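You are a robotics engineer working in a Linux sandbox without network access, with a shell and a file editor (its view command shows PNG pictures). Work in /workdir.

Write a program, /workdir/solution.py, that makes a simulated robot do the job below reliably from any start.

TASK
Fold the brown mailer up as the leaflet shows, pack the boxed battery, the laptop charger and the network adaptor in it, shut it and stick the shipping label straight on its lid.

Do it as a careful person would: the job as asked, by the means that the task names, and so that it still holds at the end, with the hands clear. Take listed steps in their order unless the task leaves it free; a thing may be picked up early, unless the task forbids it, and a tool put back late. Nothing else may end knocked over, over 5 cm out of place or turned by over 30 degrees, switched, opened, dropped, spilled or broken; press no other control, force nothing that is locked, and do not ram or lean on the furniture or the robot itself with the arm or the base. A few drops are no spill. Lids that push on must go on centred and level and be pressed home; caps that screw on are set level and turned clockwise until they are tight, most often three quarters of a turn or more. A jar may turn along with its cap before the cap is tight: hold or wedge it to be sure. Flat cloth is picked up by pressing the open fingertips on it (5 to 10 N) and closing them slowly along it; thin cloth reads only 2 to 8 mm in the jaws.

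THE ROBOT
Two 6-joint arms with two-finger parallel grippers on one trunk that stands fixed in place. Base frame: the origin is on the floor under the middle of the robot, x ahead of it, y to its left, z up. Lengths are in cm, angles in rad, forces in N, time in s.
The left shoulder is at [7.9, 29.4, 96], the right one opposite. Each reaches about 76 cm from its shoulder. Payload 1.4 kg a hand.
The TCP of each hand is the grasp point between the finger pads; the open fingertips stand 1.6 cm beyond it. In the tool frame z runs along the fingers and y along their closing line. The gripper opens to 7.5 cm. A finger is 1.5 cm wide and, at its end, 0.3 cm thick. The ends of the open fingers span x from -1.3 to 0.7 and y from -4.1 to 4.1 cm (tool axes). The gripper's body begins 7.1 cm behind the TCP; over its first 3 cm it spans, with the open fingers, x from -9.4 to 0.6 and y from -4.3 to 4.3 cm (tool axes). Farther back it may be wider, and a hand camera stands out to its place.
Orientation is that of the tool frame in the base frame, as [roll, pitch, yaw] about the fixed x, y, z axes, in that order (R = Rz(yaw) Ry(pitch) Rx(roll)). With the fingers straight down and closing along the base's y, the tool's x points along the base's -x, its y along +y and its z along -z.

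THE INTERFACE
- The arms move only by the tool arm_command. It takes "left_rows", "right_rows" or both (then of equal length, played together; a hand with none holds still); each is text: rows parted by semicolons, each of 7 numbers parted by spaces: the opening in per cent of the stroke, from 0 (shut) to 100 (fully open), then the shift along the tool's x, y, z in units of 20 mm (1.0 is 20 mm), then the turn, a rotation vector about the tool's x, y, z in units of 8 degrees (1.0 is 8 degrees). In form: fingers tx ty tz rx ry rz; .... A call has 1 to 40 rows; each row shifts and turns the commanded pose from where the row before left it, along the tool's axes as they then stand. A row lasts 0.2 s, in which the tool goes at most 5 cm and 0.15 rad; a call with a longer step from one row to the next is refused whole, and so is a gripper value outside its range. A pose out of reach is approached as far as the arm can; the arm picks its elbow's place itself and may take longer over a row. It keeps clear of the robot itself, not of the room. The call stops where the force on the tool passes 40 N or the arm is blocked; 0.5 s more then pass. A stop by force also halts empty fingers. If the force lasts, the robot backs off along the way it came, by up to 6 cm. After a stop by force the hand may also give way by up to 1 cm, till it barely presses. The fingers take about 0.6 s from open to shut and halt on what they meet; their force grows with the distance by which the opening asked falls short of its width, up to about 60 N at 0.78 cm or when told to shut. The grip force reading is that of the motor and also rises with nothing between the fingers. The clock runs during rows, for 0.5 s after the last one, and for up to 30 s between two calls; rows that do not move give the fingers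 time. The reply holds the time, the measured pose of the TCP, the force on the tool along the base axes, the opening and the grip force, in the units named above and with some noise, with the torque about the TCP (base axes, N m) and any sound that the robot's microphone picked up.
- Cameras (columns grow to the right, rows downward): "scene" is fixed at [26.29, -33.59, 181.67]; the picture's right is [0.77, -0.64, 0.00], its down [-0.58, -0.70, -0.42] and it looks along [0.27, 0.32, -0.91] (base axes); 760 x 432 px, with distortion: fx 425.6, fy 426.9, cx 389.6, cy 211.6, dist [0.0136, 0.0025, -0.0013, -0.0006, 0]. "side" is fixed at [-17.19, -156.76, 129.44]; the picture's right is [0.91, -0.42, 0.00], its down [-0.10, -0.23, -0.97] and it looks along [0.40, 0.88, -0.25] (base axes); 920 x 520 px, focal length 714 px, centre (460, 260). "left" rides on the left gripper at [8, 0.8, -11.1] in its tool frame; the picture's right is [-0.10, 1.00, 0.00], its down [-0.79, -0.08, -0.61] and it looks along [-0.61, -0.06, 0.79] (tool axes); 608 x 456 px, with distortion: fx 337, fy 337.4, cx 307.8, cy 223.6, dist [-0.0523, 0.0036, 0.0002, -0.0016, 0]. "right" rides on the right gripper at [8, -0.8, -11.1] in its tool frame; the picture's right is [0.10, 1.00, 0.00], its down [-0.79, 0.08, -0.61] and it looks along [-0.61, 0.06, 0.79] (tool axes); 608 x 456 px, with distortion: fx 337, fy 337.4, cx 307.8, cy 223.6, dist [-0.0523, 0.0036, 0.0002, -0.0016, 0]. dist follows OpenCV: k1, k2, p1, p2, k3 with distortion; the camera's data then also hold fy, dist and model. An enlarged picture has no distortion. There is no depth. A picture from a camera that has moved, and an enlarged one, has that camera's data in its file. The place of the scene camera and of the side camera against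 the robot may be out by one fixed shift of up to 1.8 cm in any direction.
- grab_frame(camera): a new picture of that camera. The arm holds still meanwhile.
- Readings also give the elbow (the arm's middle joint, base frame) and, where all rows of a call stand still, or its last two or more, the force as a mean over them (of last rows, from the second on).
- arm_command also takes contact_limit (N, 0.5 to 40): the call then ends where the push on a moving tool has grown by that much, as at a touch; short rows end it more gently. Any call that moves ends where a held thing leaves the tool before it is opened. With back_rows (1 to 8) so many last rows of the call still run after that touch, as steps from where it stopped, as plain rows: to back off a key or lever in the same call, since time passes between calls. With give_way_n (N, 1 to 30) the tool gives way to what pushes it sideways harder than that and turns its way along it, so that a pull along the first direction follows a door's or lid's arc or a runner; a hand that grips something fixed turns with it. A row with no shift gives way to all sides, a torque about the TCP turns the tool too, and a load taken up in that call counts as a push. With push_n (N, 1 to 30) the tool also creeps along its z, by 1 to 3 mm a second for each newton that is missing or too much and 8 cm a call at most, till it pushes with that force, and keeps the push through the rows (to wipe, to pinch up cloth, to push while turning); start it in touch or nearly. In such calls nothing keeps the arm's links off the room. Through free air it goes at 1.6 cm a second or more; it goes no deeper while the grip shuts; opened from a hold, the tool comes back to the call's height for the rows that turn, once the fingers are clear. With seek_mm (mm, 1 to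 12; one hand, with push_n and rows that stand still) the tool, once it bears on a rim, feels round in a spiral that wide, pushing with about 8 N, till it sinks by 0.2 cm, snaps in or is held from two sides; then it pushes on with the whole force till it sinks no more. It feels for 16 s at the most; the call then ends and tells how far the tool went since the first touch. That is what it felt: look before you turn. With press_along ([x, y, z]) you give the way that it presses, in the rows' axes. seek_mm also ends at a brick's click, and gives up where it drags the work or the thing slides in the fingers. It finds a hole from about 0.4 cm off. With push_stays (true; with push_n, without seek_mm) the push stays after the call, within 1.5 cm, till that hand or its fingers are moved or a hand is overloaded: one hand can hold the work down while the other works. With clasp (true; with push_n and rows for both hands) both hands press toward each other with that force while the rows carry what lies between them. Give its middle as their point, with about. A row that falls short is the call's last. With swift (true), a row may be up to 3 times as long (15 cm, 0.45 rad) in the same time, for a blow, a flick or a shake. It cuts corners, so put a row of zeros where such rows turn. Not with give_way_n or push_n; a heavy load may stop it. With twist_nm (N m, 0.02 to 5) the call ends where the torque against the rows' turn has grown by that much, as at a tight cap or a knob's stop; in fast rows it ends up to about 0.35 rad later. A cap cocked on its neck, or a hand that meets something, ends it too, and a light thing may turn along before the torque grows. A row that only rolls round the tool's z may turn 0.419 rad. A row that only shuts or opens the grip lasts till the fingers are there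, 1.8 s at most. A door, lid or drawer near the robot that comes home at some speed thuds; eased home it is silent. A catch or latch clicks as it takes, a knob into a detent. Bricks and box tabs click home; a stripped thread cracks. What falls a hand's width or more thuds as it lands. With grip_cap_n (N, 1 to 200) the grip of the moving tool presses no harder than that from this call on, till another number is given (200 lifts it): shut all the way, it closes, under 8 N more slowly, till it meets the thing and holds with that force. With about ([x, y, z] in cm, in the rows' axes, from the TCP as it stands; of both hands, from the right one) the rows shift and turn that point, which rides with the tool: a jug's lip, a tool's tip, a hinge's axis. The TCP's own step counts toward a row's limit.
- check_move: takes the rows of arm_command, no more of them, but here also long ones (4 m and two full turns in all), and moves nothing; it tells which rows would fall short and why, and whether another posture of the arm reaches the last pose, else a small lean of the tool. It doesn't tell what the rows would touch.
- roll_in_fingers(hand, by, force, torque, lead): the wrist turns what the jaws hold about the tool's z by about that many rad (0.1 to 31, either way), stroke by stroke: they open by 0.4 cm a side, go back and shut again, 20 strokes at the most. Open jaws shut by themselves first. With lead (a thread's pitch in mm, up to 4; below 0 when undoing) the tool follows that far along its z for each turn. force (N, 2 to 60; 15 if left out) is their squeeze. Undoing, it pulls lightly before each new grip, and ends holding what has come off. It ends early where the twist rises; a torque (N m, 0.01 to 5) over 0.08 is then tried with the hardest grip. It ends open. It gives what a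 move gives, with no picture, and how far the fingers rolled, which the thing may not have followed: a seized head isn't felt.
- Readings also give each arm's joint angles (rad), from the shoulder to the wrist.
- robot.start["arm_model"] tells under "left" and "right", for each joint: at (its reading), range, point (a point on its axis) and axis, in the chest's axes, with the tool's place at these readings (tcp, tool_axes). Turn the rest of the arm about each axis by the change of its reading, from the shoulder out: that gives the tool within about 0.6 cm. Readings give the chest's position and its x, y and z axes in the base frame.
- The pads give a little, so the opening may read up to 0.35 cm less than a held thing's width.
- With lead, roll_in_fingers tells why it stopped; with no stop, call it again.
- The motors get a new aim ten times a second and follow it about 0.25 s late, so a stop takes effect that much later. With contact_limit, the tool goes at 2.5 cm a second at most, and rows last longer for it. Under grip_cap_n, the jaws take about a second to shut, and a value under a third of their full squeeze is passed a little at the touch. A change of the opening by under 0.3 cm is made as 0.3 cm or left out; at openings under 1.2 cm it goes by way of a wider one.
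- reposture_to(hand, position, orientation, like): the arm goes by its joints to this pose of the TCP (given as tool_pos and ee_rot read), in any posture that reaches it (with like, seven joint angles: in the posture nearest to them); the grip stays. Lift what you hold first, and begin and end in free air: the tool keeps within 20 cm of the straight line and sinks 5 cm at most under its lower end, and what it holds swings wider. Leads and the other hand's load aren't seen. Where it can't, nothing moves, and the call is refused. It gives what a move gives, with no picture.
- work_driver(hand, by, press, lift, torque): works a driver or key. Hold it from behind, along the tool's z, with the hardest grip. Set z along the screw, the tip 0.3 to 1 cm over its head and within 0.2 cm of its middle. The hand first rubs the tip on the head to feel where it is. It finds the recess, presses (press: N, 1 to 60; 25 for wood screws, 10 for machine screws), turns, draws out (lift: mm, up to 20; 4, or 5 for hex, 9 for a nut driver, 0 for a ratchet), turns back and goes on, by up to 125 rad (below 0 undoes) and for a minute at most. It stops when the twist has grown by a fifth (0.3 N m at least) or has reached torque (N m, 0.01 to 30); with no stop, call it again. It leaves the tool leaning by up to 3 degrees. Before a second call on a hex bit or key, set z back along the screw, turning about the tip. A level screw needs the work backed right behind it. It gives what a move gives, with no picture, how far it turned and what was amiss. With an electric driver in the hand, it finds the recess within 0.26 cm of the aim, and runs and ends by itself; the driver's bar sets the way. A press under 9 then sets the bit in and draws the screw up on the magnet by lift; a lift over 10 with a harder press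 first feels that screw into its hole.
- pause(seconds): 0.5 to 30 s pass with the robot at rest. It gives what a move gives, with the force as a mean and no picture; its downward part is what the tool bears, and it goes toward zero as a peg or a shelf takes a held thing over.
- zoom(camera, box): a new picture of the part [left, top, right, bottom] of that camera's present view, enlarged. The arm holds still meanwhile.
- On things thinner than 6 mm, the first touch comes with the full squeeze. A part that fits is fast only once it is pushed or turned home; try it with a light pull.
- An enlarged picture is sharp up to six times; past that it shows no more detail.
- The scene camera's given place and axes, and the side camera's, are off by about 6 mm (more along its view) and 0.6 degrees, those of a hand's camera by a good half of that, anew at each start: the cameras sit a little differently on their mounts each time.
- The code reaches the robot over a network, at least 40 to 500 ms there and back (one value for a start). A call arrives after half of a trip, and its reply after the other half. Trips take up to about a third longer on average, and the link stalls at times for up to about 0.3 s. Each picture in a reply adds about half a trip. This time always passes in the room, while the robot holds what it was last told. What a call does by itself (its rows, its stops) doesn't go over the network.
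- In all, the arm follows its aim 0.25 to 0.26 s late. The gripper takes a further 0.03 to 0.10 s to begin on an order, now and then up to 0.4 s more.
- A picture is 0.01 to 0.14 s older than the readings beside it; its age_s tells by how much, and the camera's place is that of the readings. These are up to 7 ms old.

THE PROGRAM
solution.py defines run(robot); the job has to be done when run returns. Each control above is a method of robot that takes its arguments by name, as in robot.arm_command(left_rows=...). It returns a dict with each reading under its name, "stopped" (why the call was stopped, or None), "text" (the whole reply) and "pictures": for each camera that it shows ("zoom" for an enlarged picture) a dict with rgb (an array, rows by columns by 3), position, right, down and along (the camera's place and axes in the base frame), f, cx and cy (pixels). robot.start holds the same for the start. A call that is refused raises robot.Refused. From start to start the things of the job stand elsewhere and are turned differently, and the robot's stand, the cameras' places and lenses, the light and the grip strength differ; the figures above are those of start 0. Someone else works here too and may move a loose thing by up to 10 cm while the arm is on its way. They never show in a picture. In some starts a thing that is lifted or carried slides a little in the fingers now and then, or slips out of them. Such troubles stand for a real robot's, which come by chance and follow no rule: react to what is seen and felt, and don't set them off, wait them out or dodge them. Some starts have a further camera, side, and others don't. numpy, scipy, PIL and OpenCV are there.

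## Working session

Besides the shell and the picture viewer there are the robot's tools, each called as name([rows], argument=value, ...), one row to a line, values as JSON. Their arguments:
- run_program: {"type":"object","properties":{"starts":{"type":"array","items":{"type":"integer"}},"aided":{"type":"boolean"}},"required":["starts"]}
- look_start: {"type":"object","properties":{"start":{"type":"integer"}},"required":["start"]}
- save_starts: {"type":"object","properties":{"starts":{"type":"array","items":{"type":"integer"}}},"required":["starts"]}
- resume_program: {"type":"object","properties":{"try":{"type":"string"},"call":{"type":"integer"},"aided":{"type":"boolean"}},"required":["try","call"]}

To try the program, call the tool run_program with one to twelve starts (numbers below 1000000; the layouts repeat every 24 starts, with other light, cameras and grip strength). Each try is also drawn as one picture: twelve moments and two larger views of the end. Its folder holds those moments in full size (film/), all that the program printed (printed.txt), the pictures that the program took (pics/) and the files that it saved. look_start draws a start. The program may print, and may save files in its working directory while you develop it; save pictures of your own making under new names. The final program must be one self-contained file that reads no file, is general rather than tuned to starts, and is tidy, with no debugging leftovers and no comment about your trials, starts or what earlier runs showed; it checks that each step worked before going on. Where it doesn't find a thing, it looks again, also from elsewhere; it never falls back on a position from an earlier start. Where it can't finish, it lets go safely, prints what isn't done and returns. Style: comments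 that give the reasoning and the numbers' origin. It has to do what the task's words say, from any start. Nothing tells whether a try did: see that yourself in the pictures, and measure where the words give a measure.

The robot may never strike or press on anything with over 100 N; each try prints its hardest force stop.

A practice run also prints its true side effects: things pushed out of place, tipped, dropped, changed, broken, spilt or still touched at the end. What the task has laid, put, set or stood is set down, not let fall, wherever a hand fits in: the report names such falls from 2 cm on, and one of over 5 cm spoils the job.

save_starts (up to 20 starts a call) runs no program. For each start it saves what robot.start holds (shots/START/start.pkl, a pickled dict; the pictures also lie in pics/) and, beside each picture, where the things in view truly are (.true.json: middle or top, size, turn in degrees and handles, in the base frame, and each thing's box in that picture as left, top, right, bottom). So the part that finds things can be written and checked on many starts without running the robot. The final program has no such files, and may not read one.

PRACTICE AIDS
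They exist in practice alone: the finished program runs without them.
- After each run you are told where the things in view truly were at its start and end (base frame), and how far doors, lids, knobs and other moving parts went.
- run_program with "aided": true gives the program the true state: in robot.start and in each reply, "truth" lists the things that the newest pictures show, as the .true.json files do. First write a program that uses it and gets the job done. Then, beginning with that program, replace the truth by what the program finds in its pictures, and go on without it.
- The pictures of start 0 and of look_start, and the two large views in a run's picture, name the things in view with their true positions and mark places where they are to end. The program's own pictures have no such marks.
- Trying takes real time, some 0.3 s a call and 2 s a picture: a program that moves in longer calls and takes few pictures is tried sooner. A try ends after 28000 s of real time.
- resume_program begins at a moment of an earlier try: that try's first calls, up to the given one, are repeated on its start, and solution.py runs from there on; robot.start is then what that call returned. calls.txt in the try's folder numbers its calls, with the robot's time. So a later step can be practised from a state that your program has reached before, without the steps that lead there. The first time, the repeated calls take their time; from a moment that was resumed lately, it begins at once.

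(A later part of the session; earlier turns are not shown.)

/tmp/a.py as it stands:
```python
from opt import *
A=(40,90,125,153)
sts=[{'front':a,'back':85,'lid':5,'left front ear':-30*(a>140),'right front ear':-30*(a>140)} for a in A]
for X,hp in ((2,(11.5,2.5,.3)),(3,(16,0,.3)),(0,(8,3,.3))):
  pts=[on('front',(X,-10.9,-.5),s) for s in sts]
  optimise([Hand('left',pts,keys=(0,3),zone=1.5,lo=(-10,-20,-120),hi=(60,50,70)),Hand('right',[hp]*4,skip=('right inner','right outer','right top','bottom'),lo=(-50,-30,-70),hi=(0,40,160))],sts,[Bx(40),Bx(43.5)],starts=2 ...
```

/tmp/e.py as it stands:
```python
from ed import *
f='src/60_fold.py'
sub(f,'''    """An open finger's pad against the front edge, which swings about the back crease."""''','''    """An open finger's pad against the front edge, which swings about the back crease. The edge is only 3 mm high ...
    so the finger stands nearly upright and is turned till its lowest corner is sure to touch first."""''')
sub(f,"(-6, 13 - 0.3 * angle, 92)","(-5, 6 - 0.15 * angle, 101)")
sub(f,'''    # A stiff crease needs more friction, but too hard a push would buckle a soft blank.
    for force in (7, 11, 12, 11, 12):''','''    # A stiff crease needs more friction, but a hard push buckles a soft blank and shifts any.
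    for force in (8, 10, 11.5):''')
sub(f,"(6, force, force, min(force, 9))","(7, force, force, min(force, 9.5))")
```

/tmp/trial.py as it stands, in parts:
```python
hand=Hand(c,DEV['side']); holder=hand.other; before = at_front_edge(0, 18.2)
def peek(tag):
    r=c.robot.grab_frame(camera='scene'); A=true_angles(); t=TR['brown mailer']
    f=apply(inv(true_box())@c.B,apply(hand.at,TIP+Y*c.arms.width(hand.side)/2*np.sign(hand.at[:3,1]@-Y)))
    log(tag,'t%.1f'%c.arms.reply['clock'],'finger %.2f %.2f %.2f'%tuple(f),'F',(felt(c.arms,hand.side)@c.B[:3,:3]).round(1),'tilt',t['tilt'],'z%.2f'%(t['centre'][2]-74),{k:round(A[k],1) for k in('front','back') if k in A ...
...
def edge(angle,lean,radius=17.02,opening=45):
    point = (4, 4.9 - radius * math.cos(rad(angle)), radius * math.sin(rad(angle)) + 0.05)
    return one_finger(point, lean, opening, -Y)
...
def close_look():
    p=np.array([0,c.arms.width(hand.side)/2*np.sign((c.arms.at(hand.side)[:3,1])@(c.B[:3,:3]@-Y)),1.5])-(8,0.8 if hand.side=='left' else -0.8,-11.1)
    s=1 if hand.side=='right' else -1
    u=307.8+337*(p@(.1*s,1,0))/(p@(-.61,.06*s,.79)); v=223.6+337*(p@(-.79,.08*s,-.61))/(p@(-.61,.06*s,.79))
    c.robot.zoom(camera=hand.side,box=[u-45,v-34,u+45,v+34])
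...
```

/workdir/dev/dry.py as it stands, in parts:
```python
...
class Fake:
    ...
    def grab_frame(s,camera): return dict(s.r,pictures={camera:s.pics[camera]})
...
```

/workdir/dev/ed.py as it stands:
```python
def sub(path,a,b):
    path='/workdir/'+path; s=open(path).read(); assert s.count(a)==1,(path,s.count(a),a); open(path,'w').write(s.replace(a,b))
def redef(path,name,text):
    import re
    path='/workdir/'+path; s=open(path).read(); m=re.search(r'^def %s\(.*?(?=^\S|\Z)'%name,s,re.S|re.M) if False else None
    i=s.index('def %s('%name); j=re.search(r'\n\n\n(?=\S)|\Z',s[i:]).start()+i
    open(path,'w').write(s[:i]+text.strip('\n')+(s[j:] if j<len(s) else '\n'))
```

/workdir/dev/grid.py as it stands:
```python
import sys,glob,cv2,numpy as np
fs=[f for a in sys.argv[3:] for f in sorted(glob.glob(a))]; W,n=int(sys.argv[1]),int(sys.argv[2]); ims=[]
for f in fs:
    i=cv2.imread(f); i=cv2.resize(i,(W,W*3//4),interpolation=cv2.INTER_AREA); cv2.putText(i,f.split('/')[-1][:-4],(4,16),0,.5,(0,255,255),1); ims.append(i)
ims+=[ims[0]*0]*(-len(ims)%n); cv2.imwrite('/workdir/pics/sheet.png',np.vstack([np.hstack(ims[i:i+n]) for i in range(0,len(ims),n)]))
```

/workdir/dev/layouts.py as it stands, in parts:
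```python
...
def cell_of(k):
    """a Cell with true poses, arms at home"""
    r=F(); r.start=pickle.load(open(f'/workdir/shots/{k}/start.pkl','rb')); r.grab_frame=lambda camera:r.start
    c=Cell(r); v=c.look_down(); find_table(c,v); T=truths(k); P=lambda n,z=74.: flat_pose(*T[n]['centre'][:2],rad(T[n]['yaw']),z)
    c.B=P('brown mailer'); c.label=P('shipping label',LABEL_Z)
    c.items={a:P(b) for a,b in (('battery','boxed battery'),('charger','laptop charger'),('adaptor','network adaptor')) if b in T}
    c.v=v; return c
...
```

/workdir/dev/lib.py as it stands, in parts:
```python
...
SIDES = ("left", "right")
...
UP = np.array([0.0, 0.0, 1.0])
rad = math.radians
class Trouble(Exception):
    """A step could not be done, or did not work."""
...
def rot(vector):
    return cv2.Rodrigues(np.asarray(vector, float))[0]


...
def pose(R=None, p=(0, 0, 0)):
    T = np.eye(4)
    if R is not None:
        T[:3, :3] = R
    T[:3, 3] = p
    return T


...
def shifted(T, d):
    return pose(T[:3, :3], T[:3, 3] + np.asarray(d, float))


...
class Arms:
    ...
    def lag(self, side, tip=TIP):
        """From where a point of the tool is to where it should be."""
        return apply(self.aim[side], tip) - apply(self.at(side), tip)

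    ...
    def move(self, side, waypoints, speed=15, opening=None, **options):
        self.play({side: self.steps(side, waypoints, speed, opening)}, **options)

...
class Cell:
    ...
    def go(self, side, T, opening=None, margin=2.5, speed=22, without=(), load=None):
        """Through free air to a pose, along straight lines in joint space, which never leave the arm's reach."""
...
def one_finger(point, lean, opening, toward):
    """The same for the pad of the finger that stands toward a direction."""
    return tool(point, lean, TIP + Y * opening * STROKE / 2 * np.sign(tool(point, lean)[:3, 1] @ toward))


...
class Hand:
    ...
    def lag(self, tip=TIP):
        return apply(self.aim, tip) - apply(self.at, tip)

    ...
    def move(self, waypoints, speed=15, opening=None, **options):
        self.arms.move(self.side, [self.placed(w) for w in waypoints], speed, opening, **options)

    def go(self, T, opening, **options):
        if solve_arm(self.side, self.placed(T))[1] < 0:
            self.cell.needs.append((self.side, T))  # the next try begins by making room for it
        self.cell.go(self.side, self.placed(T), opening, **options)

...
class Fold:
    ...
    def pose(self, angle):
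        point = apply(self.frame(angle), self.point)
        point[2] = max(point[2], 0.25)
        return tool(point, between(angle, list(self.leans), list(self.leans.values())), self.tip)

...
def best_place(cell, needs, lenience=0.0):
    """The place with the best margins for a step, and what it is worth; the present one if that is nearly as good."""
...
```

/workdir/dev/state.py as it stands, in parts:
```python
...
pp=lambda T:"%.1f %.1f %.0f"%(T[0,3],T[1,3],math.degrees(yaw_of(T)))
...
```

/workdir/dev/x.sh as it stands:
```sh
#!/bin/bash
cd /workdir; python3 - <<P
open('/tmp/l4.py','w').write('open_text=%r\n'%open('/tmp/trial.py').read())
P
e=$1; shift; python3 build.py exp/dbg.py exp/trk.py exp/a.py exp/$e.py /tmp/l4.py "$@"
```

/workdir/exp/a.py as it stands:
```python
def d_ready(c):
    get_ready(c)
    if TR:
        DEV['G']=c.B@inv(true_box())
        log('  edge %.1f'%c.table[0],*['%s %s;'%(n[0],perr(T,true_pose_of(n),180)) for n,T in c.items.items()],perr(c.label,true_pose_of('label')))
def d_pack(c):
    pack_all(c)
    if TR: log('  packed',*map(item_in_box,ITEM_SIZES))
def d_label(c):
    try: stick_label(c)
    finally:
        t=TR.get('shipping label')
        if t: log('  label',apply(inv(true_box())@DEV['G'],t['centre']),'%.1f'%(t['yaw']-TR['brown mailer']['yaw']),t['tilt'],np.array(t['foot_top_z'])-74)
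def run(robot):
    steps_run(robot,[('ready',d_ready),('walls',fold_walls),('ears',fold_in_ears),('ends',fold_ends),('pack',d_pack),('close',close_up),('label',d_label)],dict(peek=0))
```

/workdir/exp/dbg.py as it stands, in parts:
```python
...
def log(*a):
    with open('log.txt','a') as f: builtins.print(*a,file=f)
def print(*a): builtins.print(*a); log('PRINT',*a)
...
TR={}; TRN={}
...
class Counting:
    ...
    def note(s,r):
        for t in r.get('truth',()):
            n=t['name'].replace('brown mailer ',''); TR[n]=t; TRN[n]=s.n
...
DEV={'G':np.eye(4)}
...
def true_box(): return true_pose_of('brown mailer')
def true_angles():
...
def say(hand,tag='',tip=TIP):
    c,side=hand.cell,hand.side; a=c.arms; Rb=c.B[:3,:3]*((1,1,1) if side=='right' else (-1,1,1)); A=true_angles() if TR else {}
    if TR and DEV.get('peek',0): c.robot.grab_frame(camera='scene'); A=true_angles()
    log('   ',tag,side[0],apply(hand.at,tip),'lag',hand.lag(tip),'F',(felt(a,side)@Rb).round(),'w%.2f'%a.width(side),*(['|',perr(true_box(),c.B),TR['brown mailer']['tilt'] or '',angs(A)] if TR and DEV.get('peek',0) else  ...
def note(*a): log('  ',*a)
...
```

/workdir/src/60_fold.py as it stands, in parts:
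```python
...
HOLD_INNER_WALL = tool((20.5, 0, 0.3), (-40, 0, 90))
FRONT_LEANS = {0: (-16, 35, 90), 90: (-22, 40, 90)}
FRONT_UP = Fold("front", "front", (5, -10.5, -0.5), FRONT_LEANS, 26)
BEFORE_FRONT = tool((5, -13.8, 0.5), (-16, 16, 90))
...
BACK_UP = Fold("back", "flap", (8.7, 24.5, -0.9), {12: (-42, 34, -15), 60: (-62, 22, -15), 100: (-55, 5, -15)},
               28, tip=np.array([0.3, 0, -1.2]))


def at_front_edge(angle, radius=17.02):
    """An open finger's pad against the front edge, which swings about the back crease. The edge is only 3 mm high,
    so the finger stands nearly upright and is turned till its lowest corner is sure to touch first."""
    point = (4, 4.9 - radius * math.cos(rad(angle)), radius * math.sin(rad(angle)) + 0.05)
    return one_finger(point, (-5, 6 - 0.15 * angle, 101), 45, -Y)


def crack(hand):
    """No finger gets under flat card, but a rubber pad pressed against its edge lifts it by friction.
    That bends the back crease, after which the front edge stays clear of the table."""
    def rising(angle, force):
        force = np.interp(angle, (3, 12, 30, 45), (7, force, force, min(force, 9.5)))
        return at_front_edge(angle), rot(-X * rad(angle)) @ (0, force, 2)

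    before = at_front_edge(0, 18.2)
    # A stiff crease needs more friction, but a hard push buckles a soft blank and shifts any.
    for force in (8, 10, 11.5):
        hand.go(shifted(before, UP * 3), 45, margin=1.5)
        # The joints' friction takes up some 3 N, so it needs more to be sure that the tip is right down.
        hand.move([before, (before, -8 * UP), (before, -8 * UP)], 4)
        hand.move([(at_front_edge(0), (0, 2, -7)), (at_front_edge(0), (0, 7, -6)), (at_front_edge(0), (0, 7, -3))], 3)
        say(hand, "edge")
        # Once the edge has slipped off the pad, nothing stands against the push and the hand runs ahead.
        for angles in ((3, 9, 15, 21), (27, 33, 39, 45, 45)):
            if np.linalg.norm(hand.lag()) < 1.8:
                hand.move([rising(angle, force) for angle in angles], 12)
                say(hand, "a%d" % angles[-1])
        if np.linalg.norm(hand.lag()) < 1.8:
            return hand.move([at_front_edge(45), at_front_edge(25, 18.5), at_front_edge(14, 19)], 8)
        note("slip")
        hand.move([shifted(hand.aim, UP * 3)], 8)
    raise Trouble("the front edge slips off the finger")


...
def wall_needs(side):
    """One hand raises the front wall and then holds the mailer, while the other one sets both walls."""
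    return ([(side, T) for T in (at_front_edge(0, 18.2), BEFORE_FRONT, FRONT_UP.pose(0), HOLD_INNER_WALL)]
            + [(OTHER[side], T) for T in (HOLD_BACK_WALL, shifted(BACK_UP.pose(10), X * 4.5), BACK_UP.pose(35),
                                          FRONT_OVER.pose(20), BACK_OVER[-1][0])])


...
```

```bash
cd /workdir; d=runs/$(ls runs | tail -1); cat $d/log.txt | cut -c1-300; ls $d/pics | grep zoom.png; python3 dev/grid.py 500 3 $d/pics/*zoom.png
```

```text
edge t174.2 finger 3.93 -12.07 -0.21 F [ 0.3  6.9 -1.3] tilt 0 z0.20 {'front': -0.0, 'back': 0.0} 0.0 -0.3 0.5
a5 t175.5 finger 3.83 -11.99 1.14 F [-0.2  7.4  3.9] tilt 3 z0.40 {'front': 3.2, 'back': 2.9} 0.0 -0.1 1.5
a10 t176.6 finger 3.74 -11.83 2.53 F [-0.2  7.3  3.5] tilt 7 z0.70 {'front': 5.7, 'back': 6.6} 0.1 -0.1 1.5
a14 t177.6 finger 3.76 -11.62 3.81 F [-0.2  7.7  2.2] tilt 10 z1.00 {'front': 7.7, 'back': 10.3} 0.1 -0.0 1.5
a17 t178.6 finger 3.77 -11.44 4.51 F [-0.2  7.4  2.6] tilt 12 z1.20 {'front': 8.8, 'back': 12.2} 0.1 -0.0 1.5
back t179.8 finger 3.76 -11.72 3.49 F [-0.4  8.8 -2.4] tilt 9 z0.90 {'front': 8.8, 'back': 8.8} 0.1 -0.0 1.5
N8 t180.8 finger 3.76 -11.72 3.50 F [-0.4  8.8 -2.4] tilt 9 z0.90 {'front': 8.8, 'back': 8.8} 0.1 -0.0 1.5
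N6 t181.9 finger 3.78 -11.77 3.38 F [-0.3  6.6 -1.3] tilt 9 z0.90 {'front': 7.9, 'back': 8.6} 0.1 -0.0 1.5
N4 t183.0 finger 3.79 -11.88 3.17 F [-0.2  4.4  0.3] tilt 8 z0.90 {'front': 7.0, 'back': 8.4} 0.1 -0.0 1.5
N3 t184.0 finger 2.83 -9.86 3.49 F [0.3 0.5 1.3] tilt 0 z0.20 {'front': -0.1, 'back': 0.0} 0.1 -0.1 1.5
== x n122 t185 p17 cpu0 41.4 -2.7 -89 
121_zoom.png
124_zoom.png
127_zoom.png
130_zoom.png
133_zoom.png
136_zoom.png
```

View /workdir/pics/sheet.png

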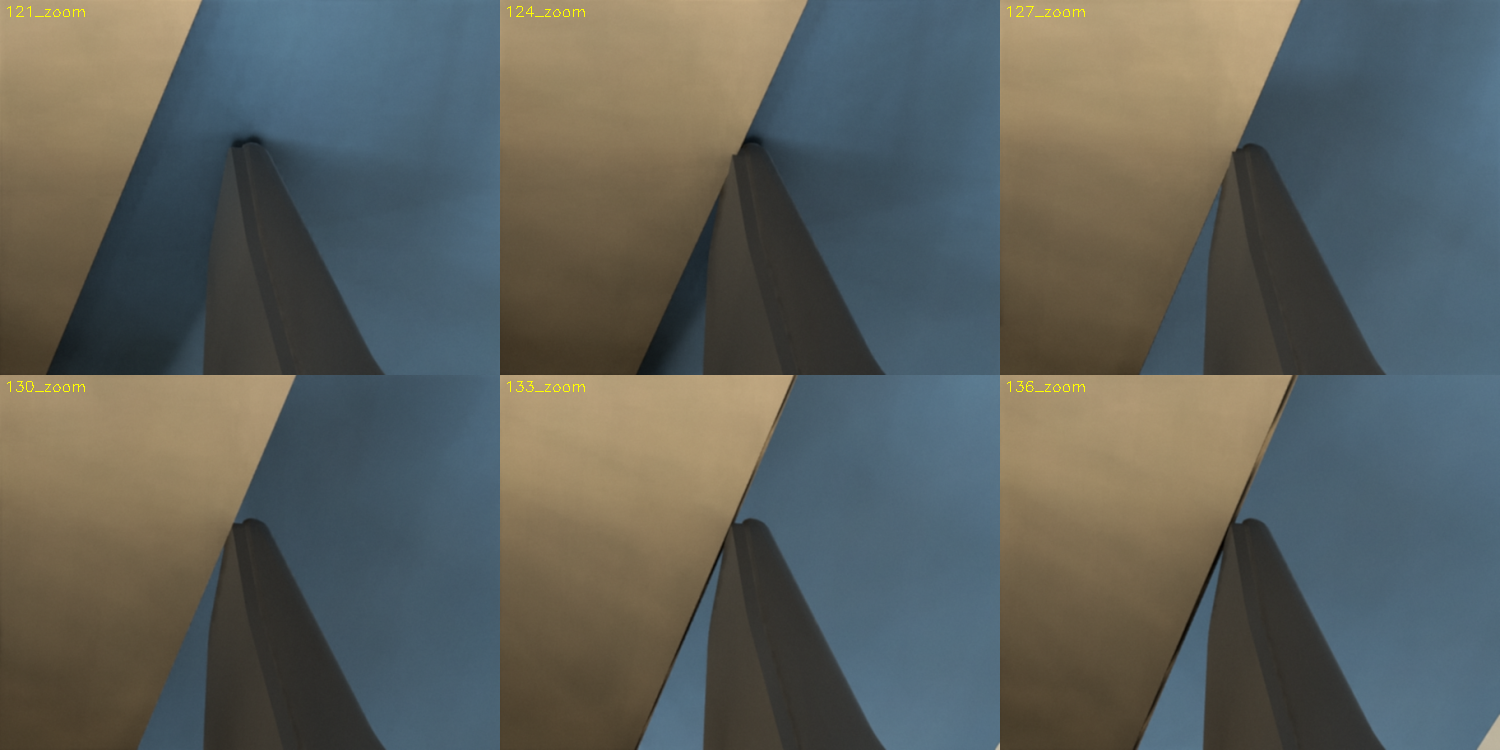

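```bash
cd /workdir; cat >> /tmp/head.py <<'E'
def walk(tag,rows,top=24,look=False):
    c.robot.grab_frame(camera='scene'); A=true_angles()
    if TR['brown mailer']['tilt']<2: c.B=true_box()@OFF
    L=(-5,6,101); b=edge(0,L,18.2); E=edge(0,L)
    hand.move([shifted(b,UP*3)],10); hand.move([b,(b,-8*UP),(b,-8*UP),(E,(0,2,-7)),(E,(0,7,-6)),(E,(0,7,-3))],4)
    out=[hand.lag()]
    for a,lean,N,Z in rows:
        hand.move([(edge(a,lean),rot(-X*rad(a))@(0,N,Z))],6); out.append(hand.lag())
        if np.linalg.norm(hand.lag()*(1,1,0))>2: break
        if look: close_look()
    else:
        peek('  walked'); last=a
        for a in range(a+4,top+1,4):
            hand.move([(edge(a,lean),rot(-X*rad(a))@(0,N,2))],6)
            if np.linalg.norm(hand.lag()*(1,1,0))>2: break
            last=a
        out.append('held to %d'%last); peek('  top')
        if last==top:
            hand.move([(edge(a,lean),rot(-X*rad(a))@(0,N,0)) for a in range(top,3,-4)]+[edge(4,lean),edge(4,lean,19.5)],8); peek('  down')
    log(tag,*out)
    hand.move([shifted(hand.aim,UP*3)],8)
E
cat /tmp/head.py - > /tmp/trial.py <<'E'
walk('W1',[(4,(-5,6,101),7,2),(4,(14,6,101),7,1),(4,(14,8,78),7,1),(5,(14,22,78),6,1)],look=True)
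walk('rock',[(0,(16,6,101),7,-3),(0,(16,8,78),7,-2),(3,(16,22,78),6,1)])
walk('W2',[(4,(-5,6,101),7,2),(4,(14,6,101),7,1),(4,(14,8,78),7,1),(4,(-15,10,78),7,1),(4,(-15,12,100),7,1),(5,(-15,30,95),5,1)])
E
dev/x.sh r 145.14:pre
```

```text
resume 145_start14 call 93
```

resume_program(try="145_start14", call=93, aided=true)

```text
start 14: the program ran to its end; ended at 212 s after 41 calls; force stops 0; side effects: sp box is still touched; sp box back is still touched; picture: runs/149_start14/film.png
truly, at the start (base frame, cm): brown mailer middle [47.6, 2.0, 74.1], turned -120.0 degrees; boxed battery middle [52.0, 40.3, 74.8], turned 109.0 degrees; brown mailer inside top [47.9, 1.8, 74.3], turned -120.0 degrees; laptop charger middle [31.2, 43.1, 75.1], turned 69.0 degrees; network adaptor middle [36.7, -32.8, 74.8], turned -91.0 degrees; shipping label middle [56.2, -30.5, 81.5], turned -108.0 degrees; brown mailer right front ear middle [34.3, -4.4, 74.1], turned to -0.0 degrees (shut 90.0, open 0.0); brown mailer right wall top middle [38.7, -13.7, 74.1], turned to 0.0 degrees (shut 90.0, open 0.0); brown mailer right outer wall middle [40.7, -10.2, 74.1], turned to -0.0 degrees (shut 90.0, open 0.0); brown mailer right inner wall middle [36.8, -17.0, 74.1], turned to 0.0 degrees (shut 90.0, open 0.0); brown mailer left front ear middle [46.3, 16.7, 74.1], turned to -0.0 degrees (shut 90.0, open 0.0); brown mailer front wall middle [40.2, 6.2, 74.1], turned to -0.0 degrees (shut 90.0, open 0.0); brown mailer right back ear middle [48.9, -12.7, 74.1], turned to 0.0 degrees (shut 90.0, open 0.0); brown mailer left outer wall middle [54.5, 14.1, 74.1], turned to -0.0 degrees (shut 90.0, open 0.0); brown mailer left wall top middle [56.5, 17.6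, 74.1], turned to 0.0 degrees (shut 90.0, open 0.0); brown mailer left inner wall middle [58.4, 21.0, 74.1], turned to 0.0 degrees (shut 90.0, open 0.0)
truly, at the end (base frame, cm): brown mailer middle [41.6, -2.5, 74.3], turned -88.0 degrees; boxed battery middle [52.0, 40.3, 74.8], turned 109.0 degrees; brown mailer inside top [42.0, -2.5, 74.4], turned -88.0 degrees; laptop charger middle [31.2, 43.1, 75.1], turned 69.0 degrees; network adaptor middle [36.7, -32.8, 74.8], turned -91.0 degrees; shipping label middle [56.2, -30.5, 81.5], turned -108.0 degrees; brown mailer back wall middle [50.2, -2.2, 74.1], turned to 1.3 degrees (shut 90.0, open 0.0); brown mailer left back ear middle [49.6, 10.0, 74.2], turned to 0.2 degrees (shut 90.0, open 0.0); brown mailer left outer wall middle [41.1, 11.5, 74.3], turned to 0.2 degrees (shut 90.0, open 0.0); brown mailer front wall middle [33.1, -2.8, 74.5], turned to 0.1 degrees (shut 90.0, open 0.0); brown mailer lid middle [58.6, -1.9, 74.2], turned to 0.0 degrees (shut 90.0, open 0.0); brown mailer right front ear middle [33.7, -14.9, 74.4], turned to 0.0 degrees (shut 90.0, open 0.0); brown mailer left lid wing middle [58.0, 10.0, 74.2], turned to 0.0 degrees (shut 90.0, open 0.0); brown mailer left wall top middle [41.0, 15.5, 74.3], turned to -0.0 degrees (shut 90.0, open 0.0); brown mailer left front ear middle [32.8, 9.3, 74.5], turned to 0.1 degrees (shut 90.0, open 0.0); brown mailer left inner wall middle [40.8, 19.4, 74.3], turned to 0.0 degrees (shut 90.0, open 0.0)
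truly, parts that move: brown mailer right front ear turns from 90 (shut) to 0 (open) degrees: -0 at the start, -0 to -0 on the way, 0 at the end; brown mailer right wall top turns from 90 (shut) to 0 (open) degrees: 0 at the start, 0 to 0 on the way, 0 at the end; brown mailer right outer wall turns from 90 (shut) to 0 (open) degrees: -0 at the start, -0 to 2.8 on the way, 2.8 at the end; brown mailer right inner wall turns from 90 (shut) to 0 (open) degrees: 0 at the start, 0 to 0 on the way, 0 at the end; brown mailer left front ear turns from 90 (shut) to 0 (open) degrees: -0 at the start, -0 to 0.1 on the way, 0.1 at the end; brown mailer front wall turns from 90 (shut) to 0 (open) degrees: -0 at the start, -0 to 9.4 on the way, 0.1 at the end; brown mailer right back ear turns from 90 (shut) to 0 (open) degrees: 0 at the start, 0 to 0 on the way, 0 at the end; brown mailer left outer wall turns from 90 (shut) to 0 (open) degrees: -0 at the start, -0 to 3.5 on the way, 0.2 at the end
```

```bash
cd /workdir; d=runs/$(ls runs | tail -1); cat $d/log.txt | cut -c1-300; python3 dev/grid.py 300 4 $d/pics/*zoom.png
```

```text
  walked t179.8 finger 4.10 -12.04 1.08 F [-0.6  5.6  2.6] tilt 3 z0.40 {'front': 3.8, 'back': 3.3} 0.0 -0.2 0.5
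  top t183.1 finger 4.06 -11.23 5.43 F [-0.7  5.4  2.8] tilt 16 z1.50 {'front': 9.4, 'back': 15.9} 0.0 -0.0 0.5
W1 [-0.1  0.2  0.2] [-0.1  0.1  0.4] [-0.2  0.1 -0. ] [-0.2  0.1  0.2] [-0.2  0.1  0.5] held to 21
rock [0.  0.2 0.3] [ 1.  -2.7 -0.3]
  walked t206.7 finger 3.68 -11.83 1.21 F [0.5 1.8 5.5] tilt 5 z0.50 {'front': 2.9, 'back': 4.7} 0.1 -0.1 1.5
  top t210.0 finger 3.66 -10.84 5.89 F [0.7 1.5 4.5] tilt 19 z1.70 {'front': 7.4, 'back': 18.9} 0.1 0.1 1.5
W2 [-0.   0.2  0.3] [-0.   0.1  0.5] [-0.2  0.1 -0. ] [-0.1  0.1  0.1] [0.1 0.  0.3] [-0.  -0.2  0.4] [-0.1 -0.2  0.3] held to 21
== x n134 t212 p12 cpu0 41.5 -2.7 -89 
```

View /workdir/pics/sheet.png

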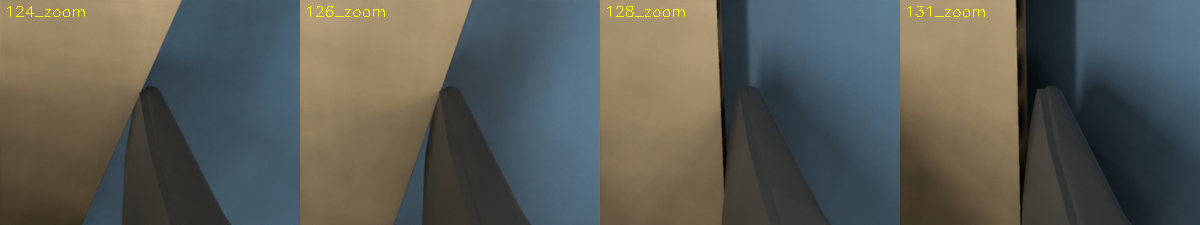

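```bash
cd /workdir; cat > /tmp/e.py <<'E'
from ed import *
p='src/60_fold.py'
redef(p,'at_front_edge','''def at_front_edge(angle, lean=WALK[0], radius=17.02):
    """An open finger's pad against the front edge, which swings about the back crease."""
    point = (4, 4.9 - radius * math.cos(rad(angle)), radius * math.sin(rad(angle)) + 0.05)
    return one_finger(point, lean, 45, -Y)
''')
redef(p,'crack','''def crack(hand):
    """No finger gets under flat card, but friction on its edge lifts it by a centimetre, and then one does.
    Tipping the card further bends the back crease, after which the front edge stays clear of the table."""
    before, edge = at_front_edge(0, radius=18.2), at_front_edge(0)
    for _ in range(4):
        hand.go(shifted(before, UP * 3), 45, margin=1.5)
        # The joints' friction takes up some 3 N, so it needs more to be sure that the tip is right down.
        hand.move([before, (before, -8 * UP), (before, -8 * UP)], 4)
        hand.move([(edge, (0, 2, -7)), (edge, (0, 7, -6)), (edge, (0, 7, -3))], 3)
        say(hand, "edge")
        # Once the edge has slipped off the pad, nothing stands against the push and the hand runs ahead.
        if np.linalg.norm(hand.lag()) < 1.8:
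            hand.move([(at_front_edge(4, lean), (0, 7, 1)) for lean in WALK for _ in range(2)], 6)
            say(hand, "walked")
        if np.linalg.norm(hand.lag()) < 1.8:
            lean = FRONT_LEANS[0]
            hand.move([(at_front_edge(5, lean), (0, 5, 1)), (at_front_edge(5, lean, 15.8), (0, 2, 1))], 6)
            hand.move([(at_front_edge(angle, lean, 15.8), rot(-X * rad(angle)) @ (0, 0, 2)) for angle in range(10, 46, 5)], 12)
            say(hand, "up")
            return hand.move([at_front_edge(angle, lean, radius) for angle, radius in ((35, 15.8), (25, 16), (18, 19))], 10)
        note("slip")
        hand.move([shifted(hand.aim, UP * 3)], 8)
    raise Trouble("the front edge slips off the finger")
''')
sub(p,'''               28, tip=np.array([0.3, 0, -1.2]))
''','''               28, tip=np.array([0.3, 0, -1.2]))
# Rocked and turned by turns, a pad walks on its two corners down past the lifted edge, by 2 to 3 mm a step.
# The edge is only 3 mm high, so the finger begins nearly upright, with its lowest corner sure to touch first.
WALK = ((-5, 6, 101), (14, 6, 101), (14, 8, 78), (-15, 10, 78), (-15, 12, 100))
''')
sub(p,'(at_front_edge(0, 18.2), BEFORE_FRONT, FRONT_UP.pose(0), HOLD_INNER_WALL)]','(at_front_edge(0, radius=18.2), at_front_edge(4, WALK[2]), BEFORE_FRONT, HOLD_INNER_WALL)]')
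E
cd dev; PYTHONPATH=. python3 /tmp/e.py; cd ..; python3 build.py exp/dbg.py exp/trk.py exp/a.py; cat dev/state.py; cat > /tmp/t.py <<'E'
from state import *
for k in range(24):
    c=cell_of(k); o=[]
    for s in SIDES:
        B,w=best_place(c,wall_needs(s)); o.append('%s %s %.1f'%(s[0],pp(B),w))
    print(k,pp(c.B),*o,sep=' | ')
E
dev/py /tmp/t.py
```

```text
from layouts import *
pp=lambda T:"%.1f %.1f %.0f"%(T[0,3],T[1,3],math.degrees(yaw_of(T)))
def load(run,step):
    st=pickle.load(open(f'/workdir/runs/{run}/state_{step}.pkl','rb')); k=int(run.split('start')[1])%24
    c=cell_of(k); lf=st['cell'].pop('leaflet'); c.__dict__.update(st['cell']); c.leaflet=[(Slab(o,30),T) for o,T in lf]; return c
def load_cal(c,run,step):
    st=pickle.load(open(f'/workdir/runs/{run}/state_{step}.pkl','rb')); c.arms.cal={s:Calibration(s,x) for s,x in st['arms']['cal'].items()}
    for s in SIDES: c.arms.aim[s]=home_pose(s)
    c.arms.at=lambda s:c.arms.aim[s]
0 | 46.5 -0.7 -62 | l 39.0 5.0 -96 2.6 | r 45.0 0.0 -82 2.9
1 | 47.5 -4.1 -110 | l 40.5 0.0 -89 3.0 | r 40.5 5.0 -75 2.9
2 | 40.6 6.5 -86 | l 39.0 5.0 -96 2.7 | r 40.6 6.5 -86 2.4
3 | 42.4 2.2 -100 | l 45.0 -2.5 -96 2.9 | r 39.0 10.0 -75 2.8
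4 | 45.3 2.2 -81 | l 40.5 5.0 -89 2.9 | r 40.5 0.0 -89 3.0
5 | 43.8 1.0 -82 | l 39.0 0.0 -103 2.9 | r 39.0 0.0 -82 2.9
6 | 43.8 8.6 -87 | l 42.0 0.0 -89 3.0 | r 43.8 8.6 -87 2.3
7 | 47.3 6.5 -113 | l 42.0 7.5 -96 1.9 | r 42.0 0.0 -89 3.0
8 | 31.4 4.0 -106 | l 39.0 2.5 -82 1.0 | r 43.5 0.0 -89 -0.1
9 | 45.6 6.7 -110 | l 40.5 0.0 -89 3.0 | r 39.0 7.5 -68 2.8
10 | 38.1 -4.1 -88 | l 40.5 10.0 -89 2.5 | r 42.0 0.0 -82 2.9
11 | 40.3 -12.5 32 | l 40.5 0.0 -96 3.0 | r 37.5 7.5 -75 2.4
12 | 52.2 8.5 109 | l 40.5 0.0 -89 3.0 | r 40.5 0.0 -89 3.0
13 | 37.6 -9.6 -78 | l 40.5 -2.5 -103 2.9 | r 36.0 0.0 -75 0.9
14 | 47.6 2.0 -120 | l 40.5 2.5 -89 2.9 | r 40.5 0.0 -89 3.0
15 | 50.8 15.6 54 | l 42.0 5.0 -96 2.9 | r 40.5 12.5 -68 2.7
16 | 39.0 -3.7 -78 | l 42.0 -2.5 -96 2.9 | r 40.5 5.0 -75 2.4
17 | 46.3 11.0 -131 | l 40.5 7.5 -89 2.8 | r 40.5 17.5 -68 1.8
18 | 46.4 -21.0 -16 | l 40.5 0.0 -103 2.9 | r 36.0 2.5 -75 0.9
19 | 49.2 0.9 122 | l 40.5 0.0 -103 2.4 | r 40.5 0.0 -75 2.5
20 | 36.9 -7.4 -110 | l 43.5 0.0 -103 2.6 | r 40.5 2.5 -75 2.0
21 | 43.4 -4.5 -93 | l 45.0 5.0 -96 2.8 | r 45.0 0.0 -82 2.8
22 | 36.0 -4.2 -111 | l 40.5 -2.5 -103 2.5 | r 36.0 2.5 -75 0.8
23 | 36.4 -7.2 -80 | l 40.5 0.0 -89 3.0 | r 40.5 0.0 -82 2.9
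```

```bash
cd /workdir; cat > /tmp/trial.py <<'E'
hand=Hand(c,DEV['side']); DEV['peek']=1
crack(hand); say(hand,'after')
E
dev/x.sh r 145.14:pre
```

```text
resume 145_start14 call 93
```

resume_program(try="145_start14", call=93, aided=true)

```text
start 14: the program ran to its end; ended at 189 s after 12 calls; force stops 0; side effects: sp box is still touched; sp box back is still touched; picture: runs/150_start14/film.png
truly, at the start (base frame, cm): brown mailer middle [47.6, 2.0, 74.1], turned -120.0 degrees; boxed battery middle [52.0, 40.3, 74.8], turned 109.0 degrees; brown mailer inside top [47.9, 1.8, 74.3], turned -120.0 degrees; laptop charger middle [31.2, 43.1, 75.1], turned 69.0 degrees; network adaptor middle [36.7, -32.8, 74.8], turned -91.0 degrees; shipping label middle [56.2, -30.5, 81.5], turned -108.0 degrees; brown mailer right front ear middle [34.3, -4.4, 74.1], turned to -0.0 degrees (shut 90.0, open 0.0); brown mailer right wall top middle [38.7, -13.7, 74.1], turned to 0.0 degrees (shut 90.0, open 0.0); brown mailer right outer wall middle [40.7, -10.2, 74.1], turned to -0.0 degrees (shut 90.0, open 0.0); brown mailer right inner wall middle [36.8, -17.0, 74.1], turned to 0.0 degrees (shut 90.0, open 0.0); brown mailer left front ear middle [46.3, 16.7, 74.1], turned to -0.0 degrees (shut 90.0, open 0.0); brown mailer front wall middle [40.2, 6.2, 74.1], turned to -0.0 degrees (shut 90.0, open 0.0); brown mailer right back ear middle [48.9, -12.7, 74.1], turned to 0.0 degrees (shut 90.0, open 0.0); brown mailer left outer wall middle [54.5, 14.1, 74.1], turned to -0.0 degrees (shut 90.0, open 0.0); brown mailer left wall top middle [56.5, 17.6, 74.1], turned to 0.0 degrees (shut 90.0, open 0.0); brown mailer left inner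 wall middle [58.4, 21.0, 74.1], turned to 0.0 degrees (shut 90.0, open 0.0)
truly, at the end (base frame, cm): brown mailer middle [41.7, -2.4, 75.3], turned -89.0 degrees; boxed battery middle [52.0, 40.3, 74.8], turned 109.0 degrees; brown mailer inside top [42.1, -2.4, 75.4], turned -89.0 degrees; laptop charger middle [31.2, 43.1, 75.1], turned 69.0 degrees; network adaptor middle [36.7, -32.8, 74.8], turned -91.0 degrees; shipping label middle [56.2, -30.5, 81.5], turned -108.0 degrees; brown mailer back wall middle [50.1, -2.2, 74.1], turned to 13.9 degrees (shut 90.0, open 0.0); brown mailer left back ear middle [49.6, 9.9, 74.2], turned to 0.2 degrees (shut 90.0, open 0.0); brown mailer front wall middle [33.4, -2.6, 77.4], turned to 1.1 degrees (shut 90.0, open 0.0); brown mailer right front ear middle [33.8, -14.8, 77.4], turned to 0.0 degrees (shut 90.0, open 0.0); brown mailer left outer wall middle [41.4, 11.6, 75.5], turned to 3.1 degrees (shut 90.0, open 0.0); brown mailer lid middle [58.5, -2.0, 74.2], turned to -0.0 degrees (shut 90.0, open 0.0); brown mailer left lid wing middle [58.1, 9.8, 74.2], turned to 0.1 degrees (shut 90.0, open 0.0); brown mailer left wall top middle [41.4, 15.5, 75.7], turned to 0.0 degrees (shut 90.0, open 0.0); brown mailer left front ear middle [33.3, 9.5, 77.4], turned to 0.0 degrees (shut 90.0, open 0.0); brown mailer right outer wall middle [42.1, -16.4, 75.5], turned to 2.7 degrees (shut 90.0, open 0.0)
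truly, parts that move: brown mailer right front ear turns from 90 (shut) to 0 (open) degrees: -0 at the start, -0 to -0 on the way, 0 at the end; brown mailer right wall top turns from 90 (shut) to 0 (open) degrees: 0 at the start, 0 to 0 on the way, 0 at the end; brown mailer right outer wall turns from 90 (shut) to 0 (open) degrees: -0 at the start, -0 to 2.7 on the way, 2.7 at the end; brown mailer right inner wall turns from 90 (shut) to 0 (open) degrees: 0 at the start, 0 to 0 on the way, 0 at the end; brown mailer left front ear turns from 90 (shut) to 0 (open) degrees: -0 at the start, -0 to -0 on the way, 0 at the end; brown mailer front wall turns from 90 (shut) to 0 (open) degrees: -0 at the start, -0 to 8.4 on the way, 1.1 at the end; brown mailer right back ear turns from 90 (shut) to 0 (open) degrees: 0 at the start, 0 to 0 on the way, 0 at the end; brown mailer left outer wall turns from 90 (shut) to 0 (open) degrees: -0 at the start, -0 to 6.2 on the way, 3.1 at the end
```

```bash
cd /workdir; d=runs/$(ls runs | tail -1); cat $d/log.txt | cut -c1-300; cat src/80_label.py
```

```text
    edge r [  3.8 -10.7  -0.1] lag [-0.1  0.2  0.3] F [ 0.  7. -1.] w3.46 | 0.0 -0.3 0.5  
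    walked r [  3.8 -10.4   1.4] lag [-0.  -0.1  0.2] F [0. 6. 3.] w3.46 | 0.0 -0.2 0.5 3 f5 b3
    up r [ 4.  -5.3 11.8] lag [0.1 0.4 0.4] F [0. 1. 2.] w3.42 | 0.0 1.1 1.5 41 f8 b41 lo6 ro2
    after r [  4.2 -11.7   6.7] lag [-0.1 -0.1  0.2] F [ 0. -2.  3.] w3.40 | 0.0 -0.0 0.5 14 b14 lo3 ro3
== x n105 t189 p4 cpu0 41.4 -2.7 -89 


# ---------------------------------------------------------------------------
# Leaflet step 10: the label
# ---------------------------------------------------------------------------
PEEL_EDGE, STRIP = -1.27, 2.53  # in the label's frame, and by how much the label juts out over it
LABEL_PLACE = pose(p=(1.5, 0, 7.45))  # on the lid, as the leaflet draws it


def on_label(skew, way):
    """The pads 1.3 cm deep on a corner of the label's free strip, for it peels only from a corner.
    They are turned in their own plane by the skew, and the camera stands toward one way."""
    point = np.array([-2.45 - 0.9 * max(math.tan(rad(skew)), 0), -3.15, 0])
    return mirror(way, about(point, UP * rad(skew)) @ tool(point, (0, 90, 90)) @ pose(p=UP * 0.7))


def bent_up(pitch, y=PEEL_EDGE):
    return about(np.array([0, y, 0]), -X * rad(pitch))


def label_approach(cell):
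    """The pitch, skew and way round to take the label with: as flat and as straight as the arm allows."""
    rate = cell.rater("right", 50, ["label", "mailer"])

    def worth(choice):
        pitch, skew, way = choice
        T = cell.label @ bent_up(pitch) @ on_label(skew, way)
        return (min(rate([T, T @ pose(p=-UP * 3), shifted(T, UP * 6)]), 1.5)
                - 0.02 * abs(skew - 5) - 0.02 * pitch - 0.7 * (way == "left"))

    return max(itertools.product(range(15, 56, 5), range(-30, 31, 5), SIDES), key=worth)


def label_needs(cell):
    G = on_label(*label_approach(cell)[1:])
    return [("right", LABEL_PLACE @ bent_up(pitch) @ G @ pose(p=-UP * back)) for pitch, back in ((30, 0), (58, 5))]


def take_label(cell):
    """Pinch the label and peel it off the feeder; gives the hand's pose in the label's frame."""
    arms, (pitch, skew, way) = cell.arms, label_approach(cell)
    G, rate = on_label(skew, way), cell.rater("right", 50)
    looks = [cell.label @ bent_up(steep) @ G @ pose(p=(4, 0, -11)) for steep in range(80, 44, -5)]
    cell.go("right", max(looks, key=lambda T: min(rate([T]), 1.5)), 50)
    L = find_label(cell.look_from("right"), cell.label[:2, 3], 2, 0.3)
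    if L is None:
        raise Trouble("the label is not where it was")
    note("label", pitch, skew, way, perr(L, true_pose_of("label")))
    T = L @ bent_up(pitch) @ G

    def closing(angle, play=0.0):
        # The glue keeps the strip's edge from sliding on the lower pad, so the hand draws back as the strip bends up.
        return (T @ pose(p=UP * STRIP * (1 - math.cos(rad(angle)))), push,
                2 * (STRIP * math.sin(rad(angle)) + play) / STROKE)

    push = None
    around, _, opening = closing(pitch, 0.9)
    cell.go("right", around @ pose(p=-UP * 3), opening, margin=1.5, speed=10)
    push = np.clip(arms.settle("right"), -4, 4)
    arms.move("right", [(around, push)] * 2, 5)
    arms.move("right", [closing(angle) for angle in range(pitch, 19, -10)] + [(T, push)], 4)
    arms.set_opening("right", 0, 5, grip_cap_n=200)
    error = level(inv(L @ bent_up(pitch)) @ arms.at("right") @ inv(G))
    note("  shut", apply(inv(L @ bent_up(pitch)) @ arms.at("right"), TIP), arms.width("right"))
    # A straight lift would tip the feeder (at about 14 N) before it freed the label, so the corner is curled up.
    # As long as the label is on the feeder, it holds the hand down.
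    outward = 1 if way == "left" else -1
    for curl, force in ((8, 6), (14, 6), (-6, 6), (20, 9)):
        curled = L @ about(X * outward * STRIP / 2, -Y * outward * rad(curl)) @ inv(L) @ T
        arms.move("right", [(curled, push + UP * force)] * 3, 4)
        note("  lift", curl, force, "%.1f" % arms.lag("right")[2])
        if arms.lag("right")[2] < -1.2:
            arms.move("right", [shifted(curled, UP * 5), shifted(T, L[:3, :3] @ (0, -2, 10))], 6)
            return flat_pose(*error) @ G
    arms.move("right", [(T, push), (T, push), (T, push, opening), (T, push), T @ pose(p=-UP * 6)], 5)
    raise Trouble("the label stays on the feeder")


def label_in_hand(cell, G):
    """The hand's true pose in the frame of the label that it holds over the lid, where the label droops a little."""
    views, L, pinch_point = views_of_load(cell, "right", (22, 2, 32)), cell.arms.at("right") @ inv(G), apply(G, TIP)

    def model(x):
        return [(LABEL, L @ shifted(about(pinch_point, x[3:]), x[:3]))]

    x, _ = fit_outline(views, model, "white", np.zeros(6), (0.6, 0.6, 0.4, 0.2, 0.15, 0.08), (2.0, 1.2, 0.8, 0.5, 0.3))
    audit_label(cell, views, L, G, x, [view.agreement(model(x), "white", 0.3) for view in views])
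    if sum(view.agreement(model(x), "white", 0.3)[0] for view in views) < 12:
        return None
    return inv(shifted(about(pinch_point, UP * x[5]), (x[0], x[1], 0))) @ G


def lay_label(cell, G):
    """Carry the label to the lid and stick it there; does nothing but that trip if the hand turns out to be empty."""
    arms, place = cell.arms, cell.B @ LABEL_PLACE
    # Held straight, the label comes down far edge first, so that is where it has to be aimed.
    slanting = place @ bent_up(25, 3.8)
    cell.go("right", shifted(slanting @ G, UP * 4), speed=12, load=placed(inv(G), np.insert(LABEL.rim, 3, 1, axis=1)))
    push = arms.settle("right")
    G = label_in_hand(cell, G)
    if G is None:
        raise Trouble("the label is not in the hand")
    arms.move("right", [(shifted(slanting @ G, UP * 2.5), push)], 5)
    push = arms.settle("right")
    arms.move("right", [(slanting @ G, push)] + [(shifted(place @ bent_up(pitch) @ G, UP * 0.3), push)
                                                 for pitch in (30, 40, 50, 58)], 4)
    T = place @ bent_up(58) @ G
    arms.move("right", [(T, push), (T, -7 * UP)], 3)
    arms.wait(2)
    say(Hand(cell, "right"), "laid")
    # The lower finger is drawn out from under the glue, along the strip.
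    off = shifted(T, T[:3, 1] * np.sign(T[2, 1]) * 0.4)
    arms.move("right", [T, (off, None, 14), off, off])
    arms.move("right", [off @ pose(p=-UP * 5)], 3)


def label_on_lid(cell):
    """Where the label lies on the lid (x, y and turn from its proper place), or None."""
    inspect(cell, [])
    place = cell.B @ LABEL_PLACE
    view = cell.look_down(square_round(place, 14))
    x, score = search(view, [("white", [LABEL.outline])], place[2, 3], place[:2, 3], 6,
                      yaw_of(place) + np.radians(np.arange(-44, 45, 4)), 3)
    x, _ = fit_outline([view], lambda y: [(LABEL, flat_pose(*y, place[2, 3]))], "white", x, (1, 1, 0.1), (0.9, 0.5, 0.4))
    note("on lid", level(inv(place) @ flat_pose(*x)) * (1, 1, 57.3), "%.2f" % score)
    return level(inv(place) @ flat_pose(*x)) if score > 0.4 else None


def press_label(cell, L):
    """Press it on all over, from the middle out, so that nothing is pushed into a ridge."""
    spots = [L @ tool((x, y, 0), (-15, 10, 45)) for x, y in itertools.product((0, 2.5, -2.5), (0, 2.5, -2.6))]
    cell.go("right", shifted(spots[0], UP * 4), 0)
    for T in spots:
        cell.arms.move("right", [shifted(T, UP * 2), T, (T, -9 * UP), (T, -9 * UP), T, shifted(T, UP * 2)], 8)


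def stick_label(cell):
    for _ in range(4):
        try:
            lay_label(cell, take_label(cell))
        except Trouble as trouble:
            note("again", trouble)
            cell.back_off()
        error = label_on_lid(cell)
        if error is not None:
            break
        cell.label = find_label(cell.look_down(square_round(cell.label, 24)), cell.label[:2, 3], 13)
        if cell.label is None:
            raise Trouble("the label is neither on the feeder nor on the lid")
    else:
        raise Trouble("could not take the label")
    press_label(cell, cell.B @ LABEL_PLACE @ flat_pose(*error))
    error = label_on_lid(cell)
    # The lid is 1.9 cm deeper than the label.
    if error is None or abs(error[1]) > 1.3 or abs(error[2]) > rad(8):
        raise Trouble("the label is not straight on the lid")
```

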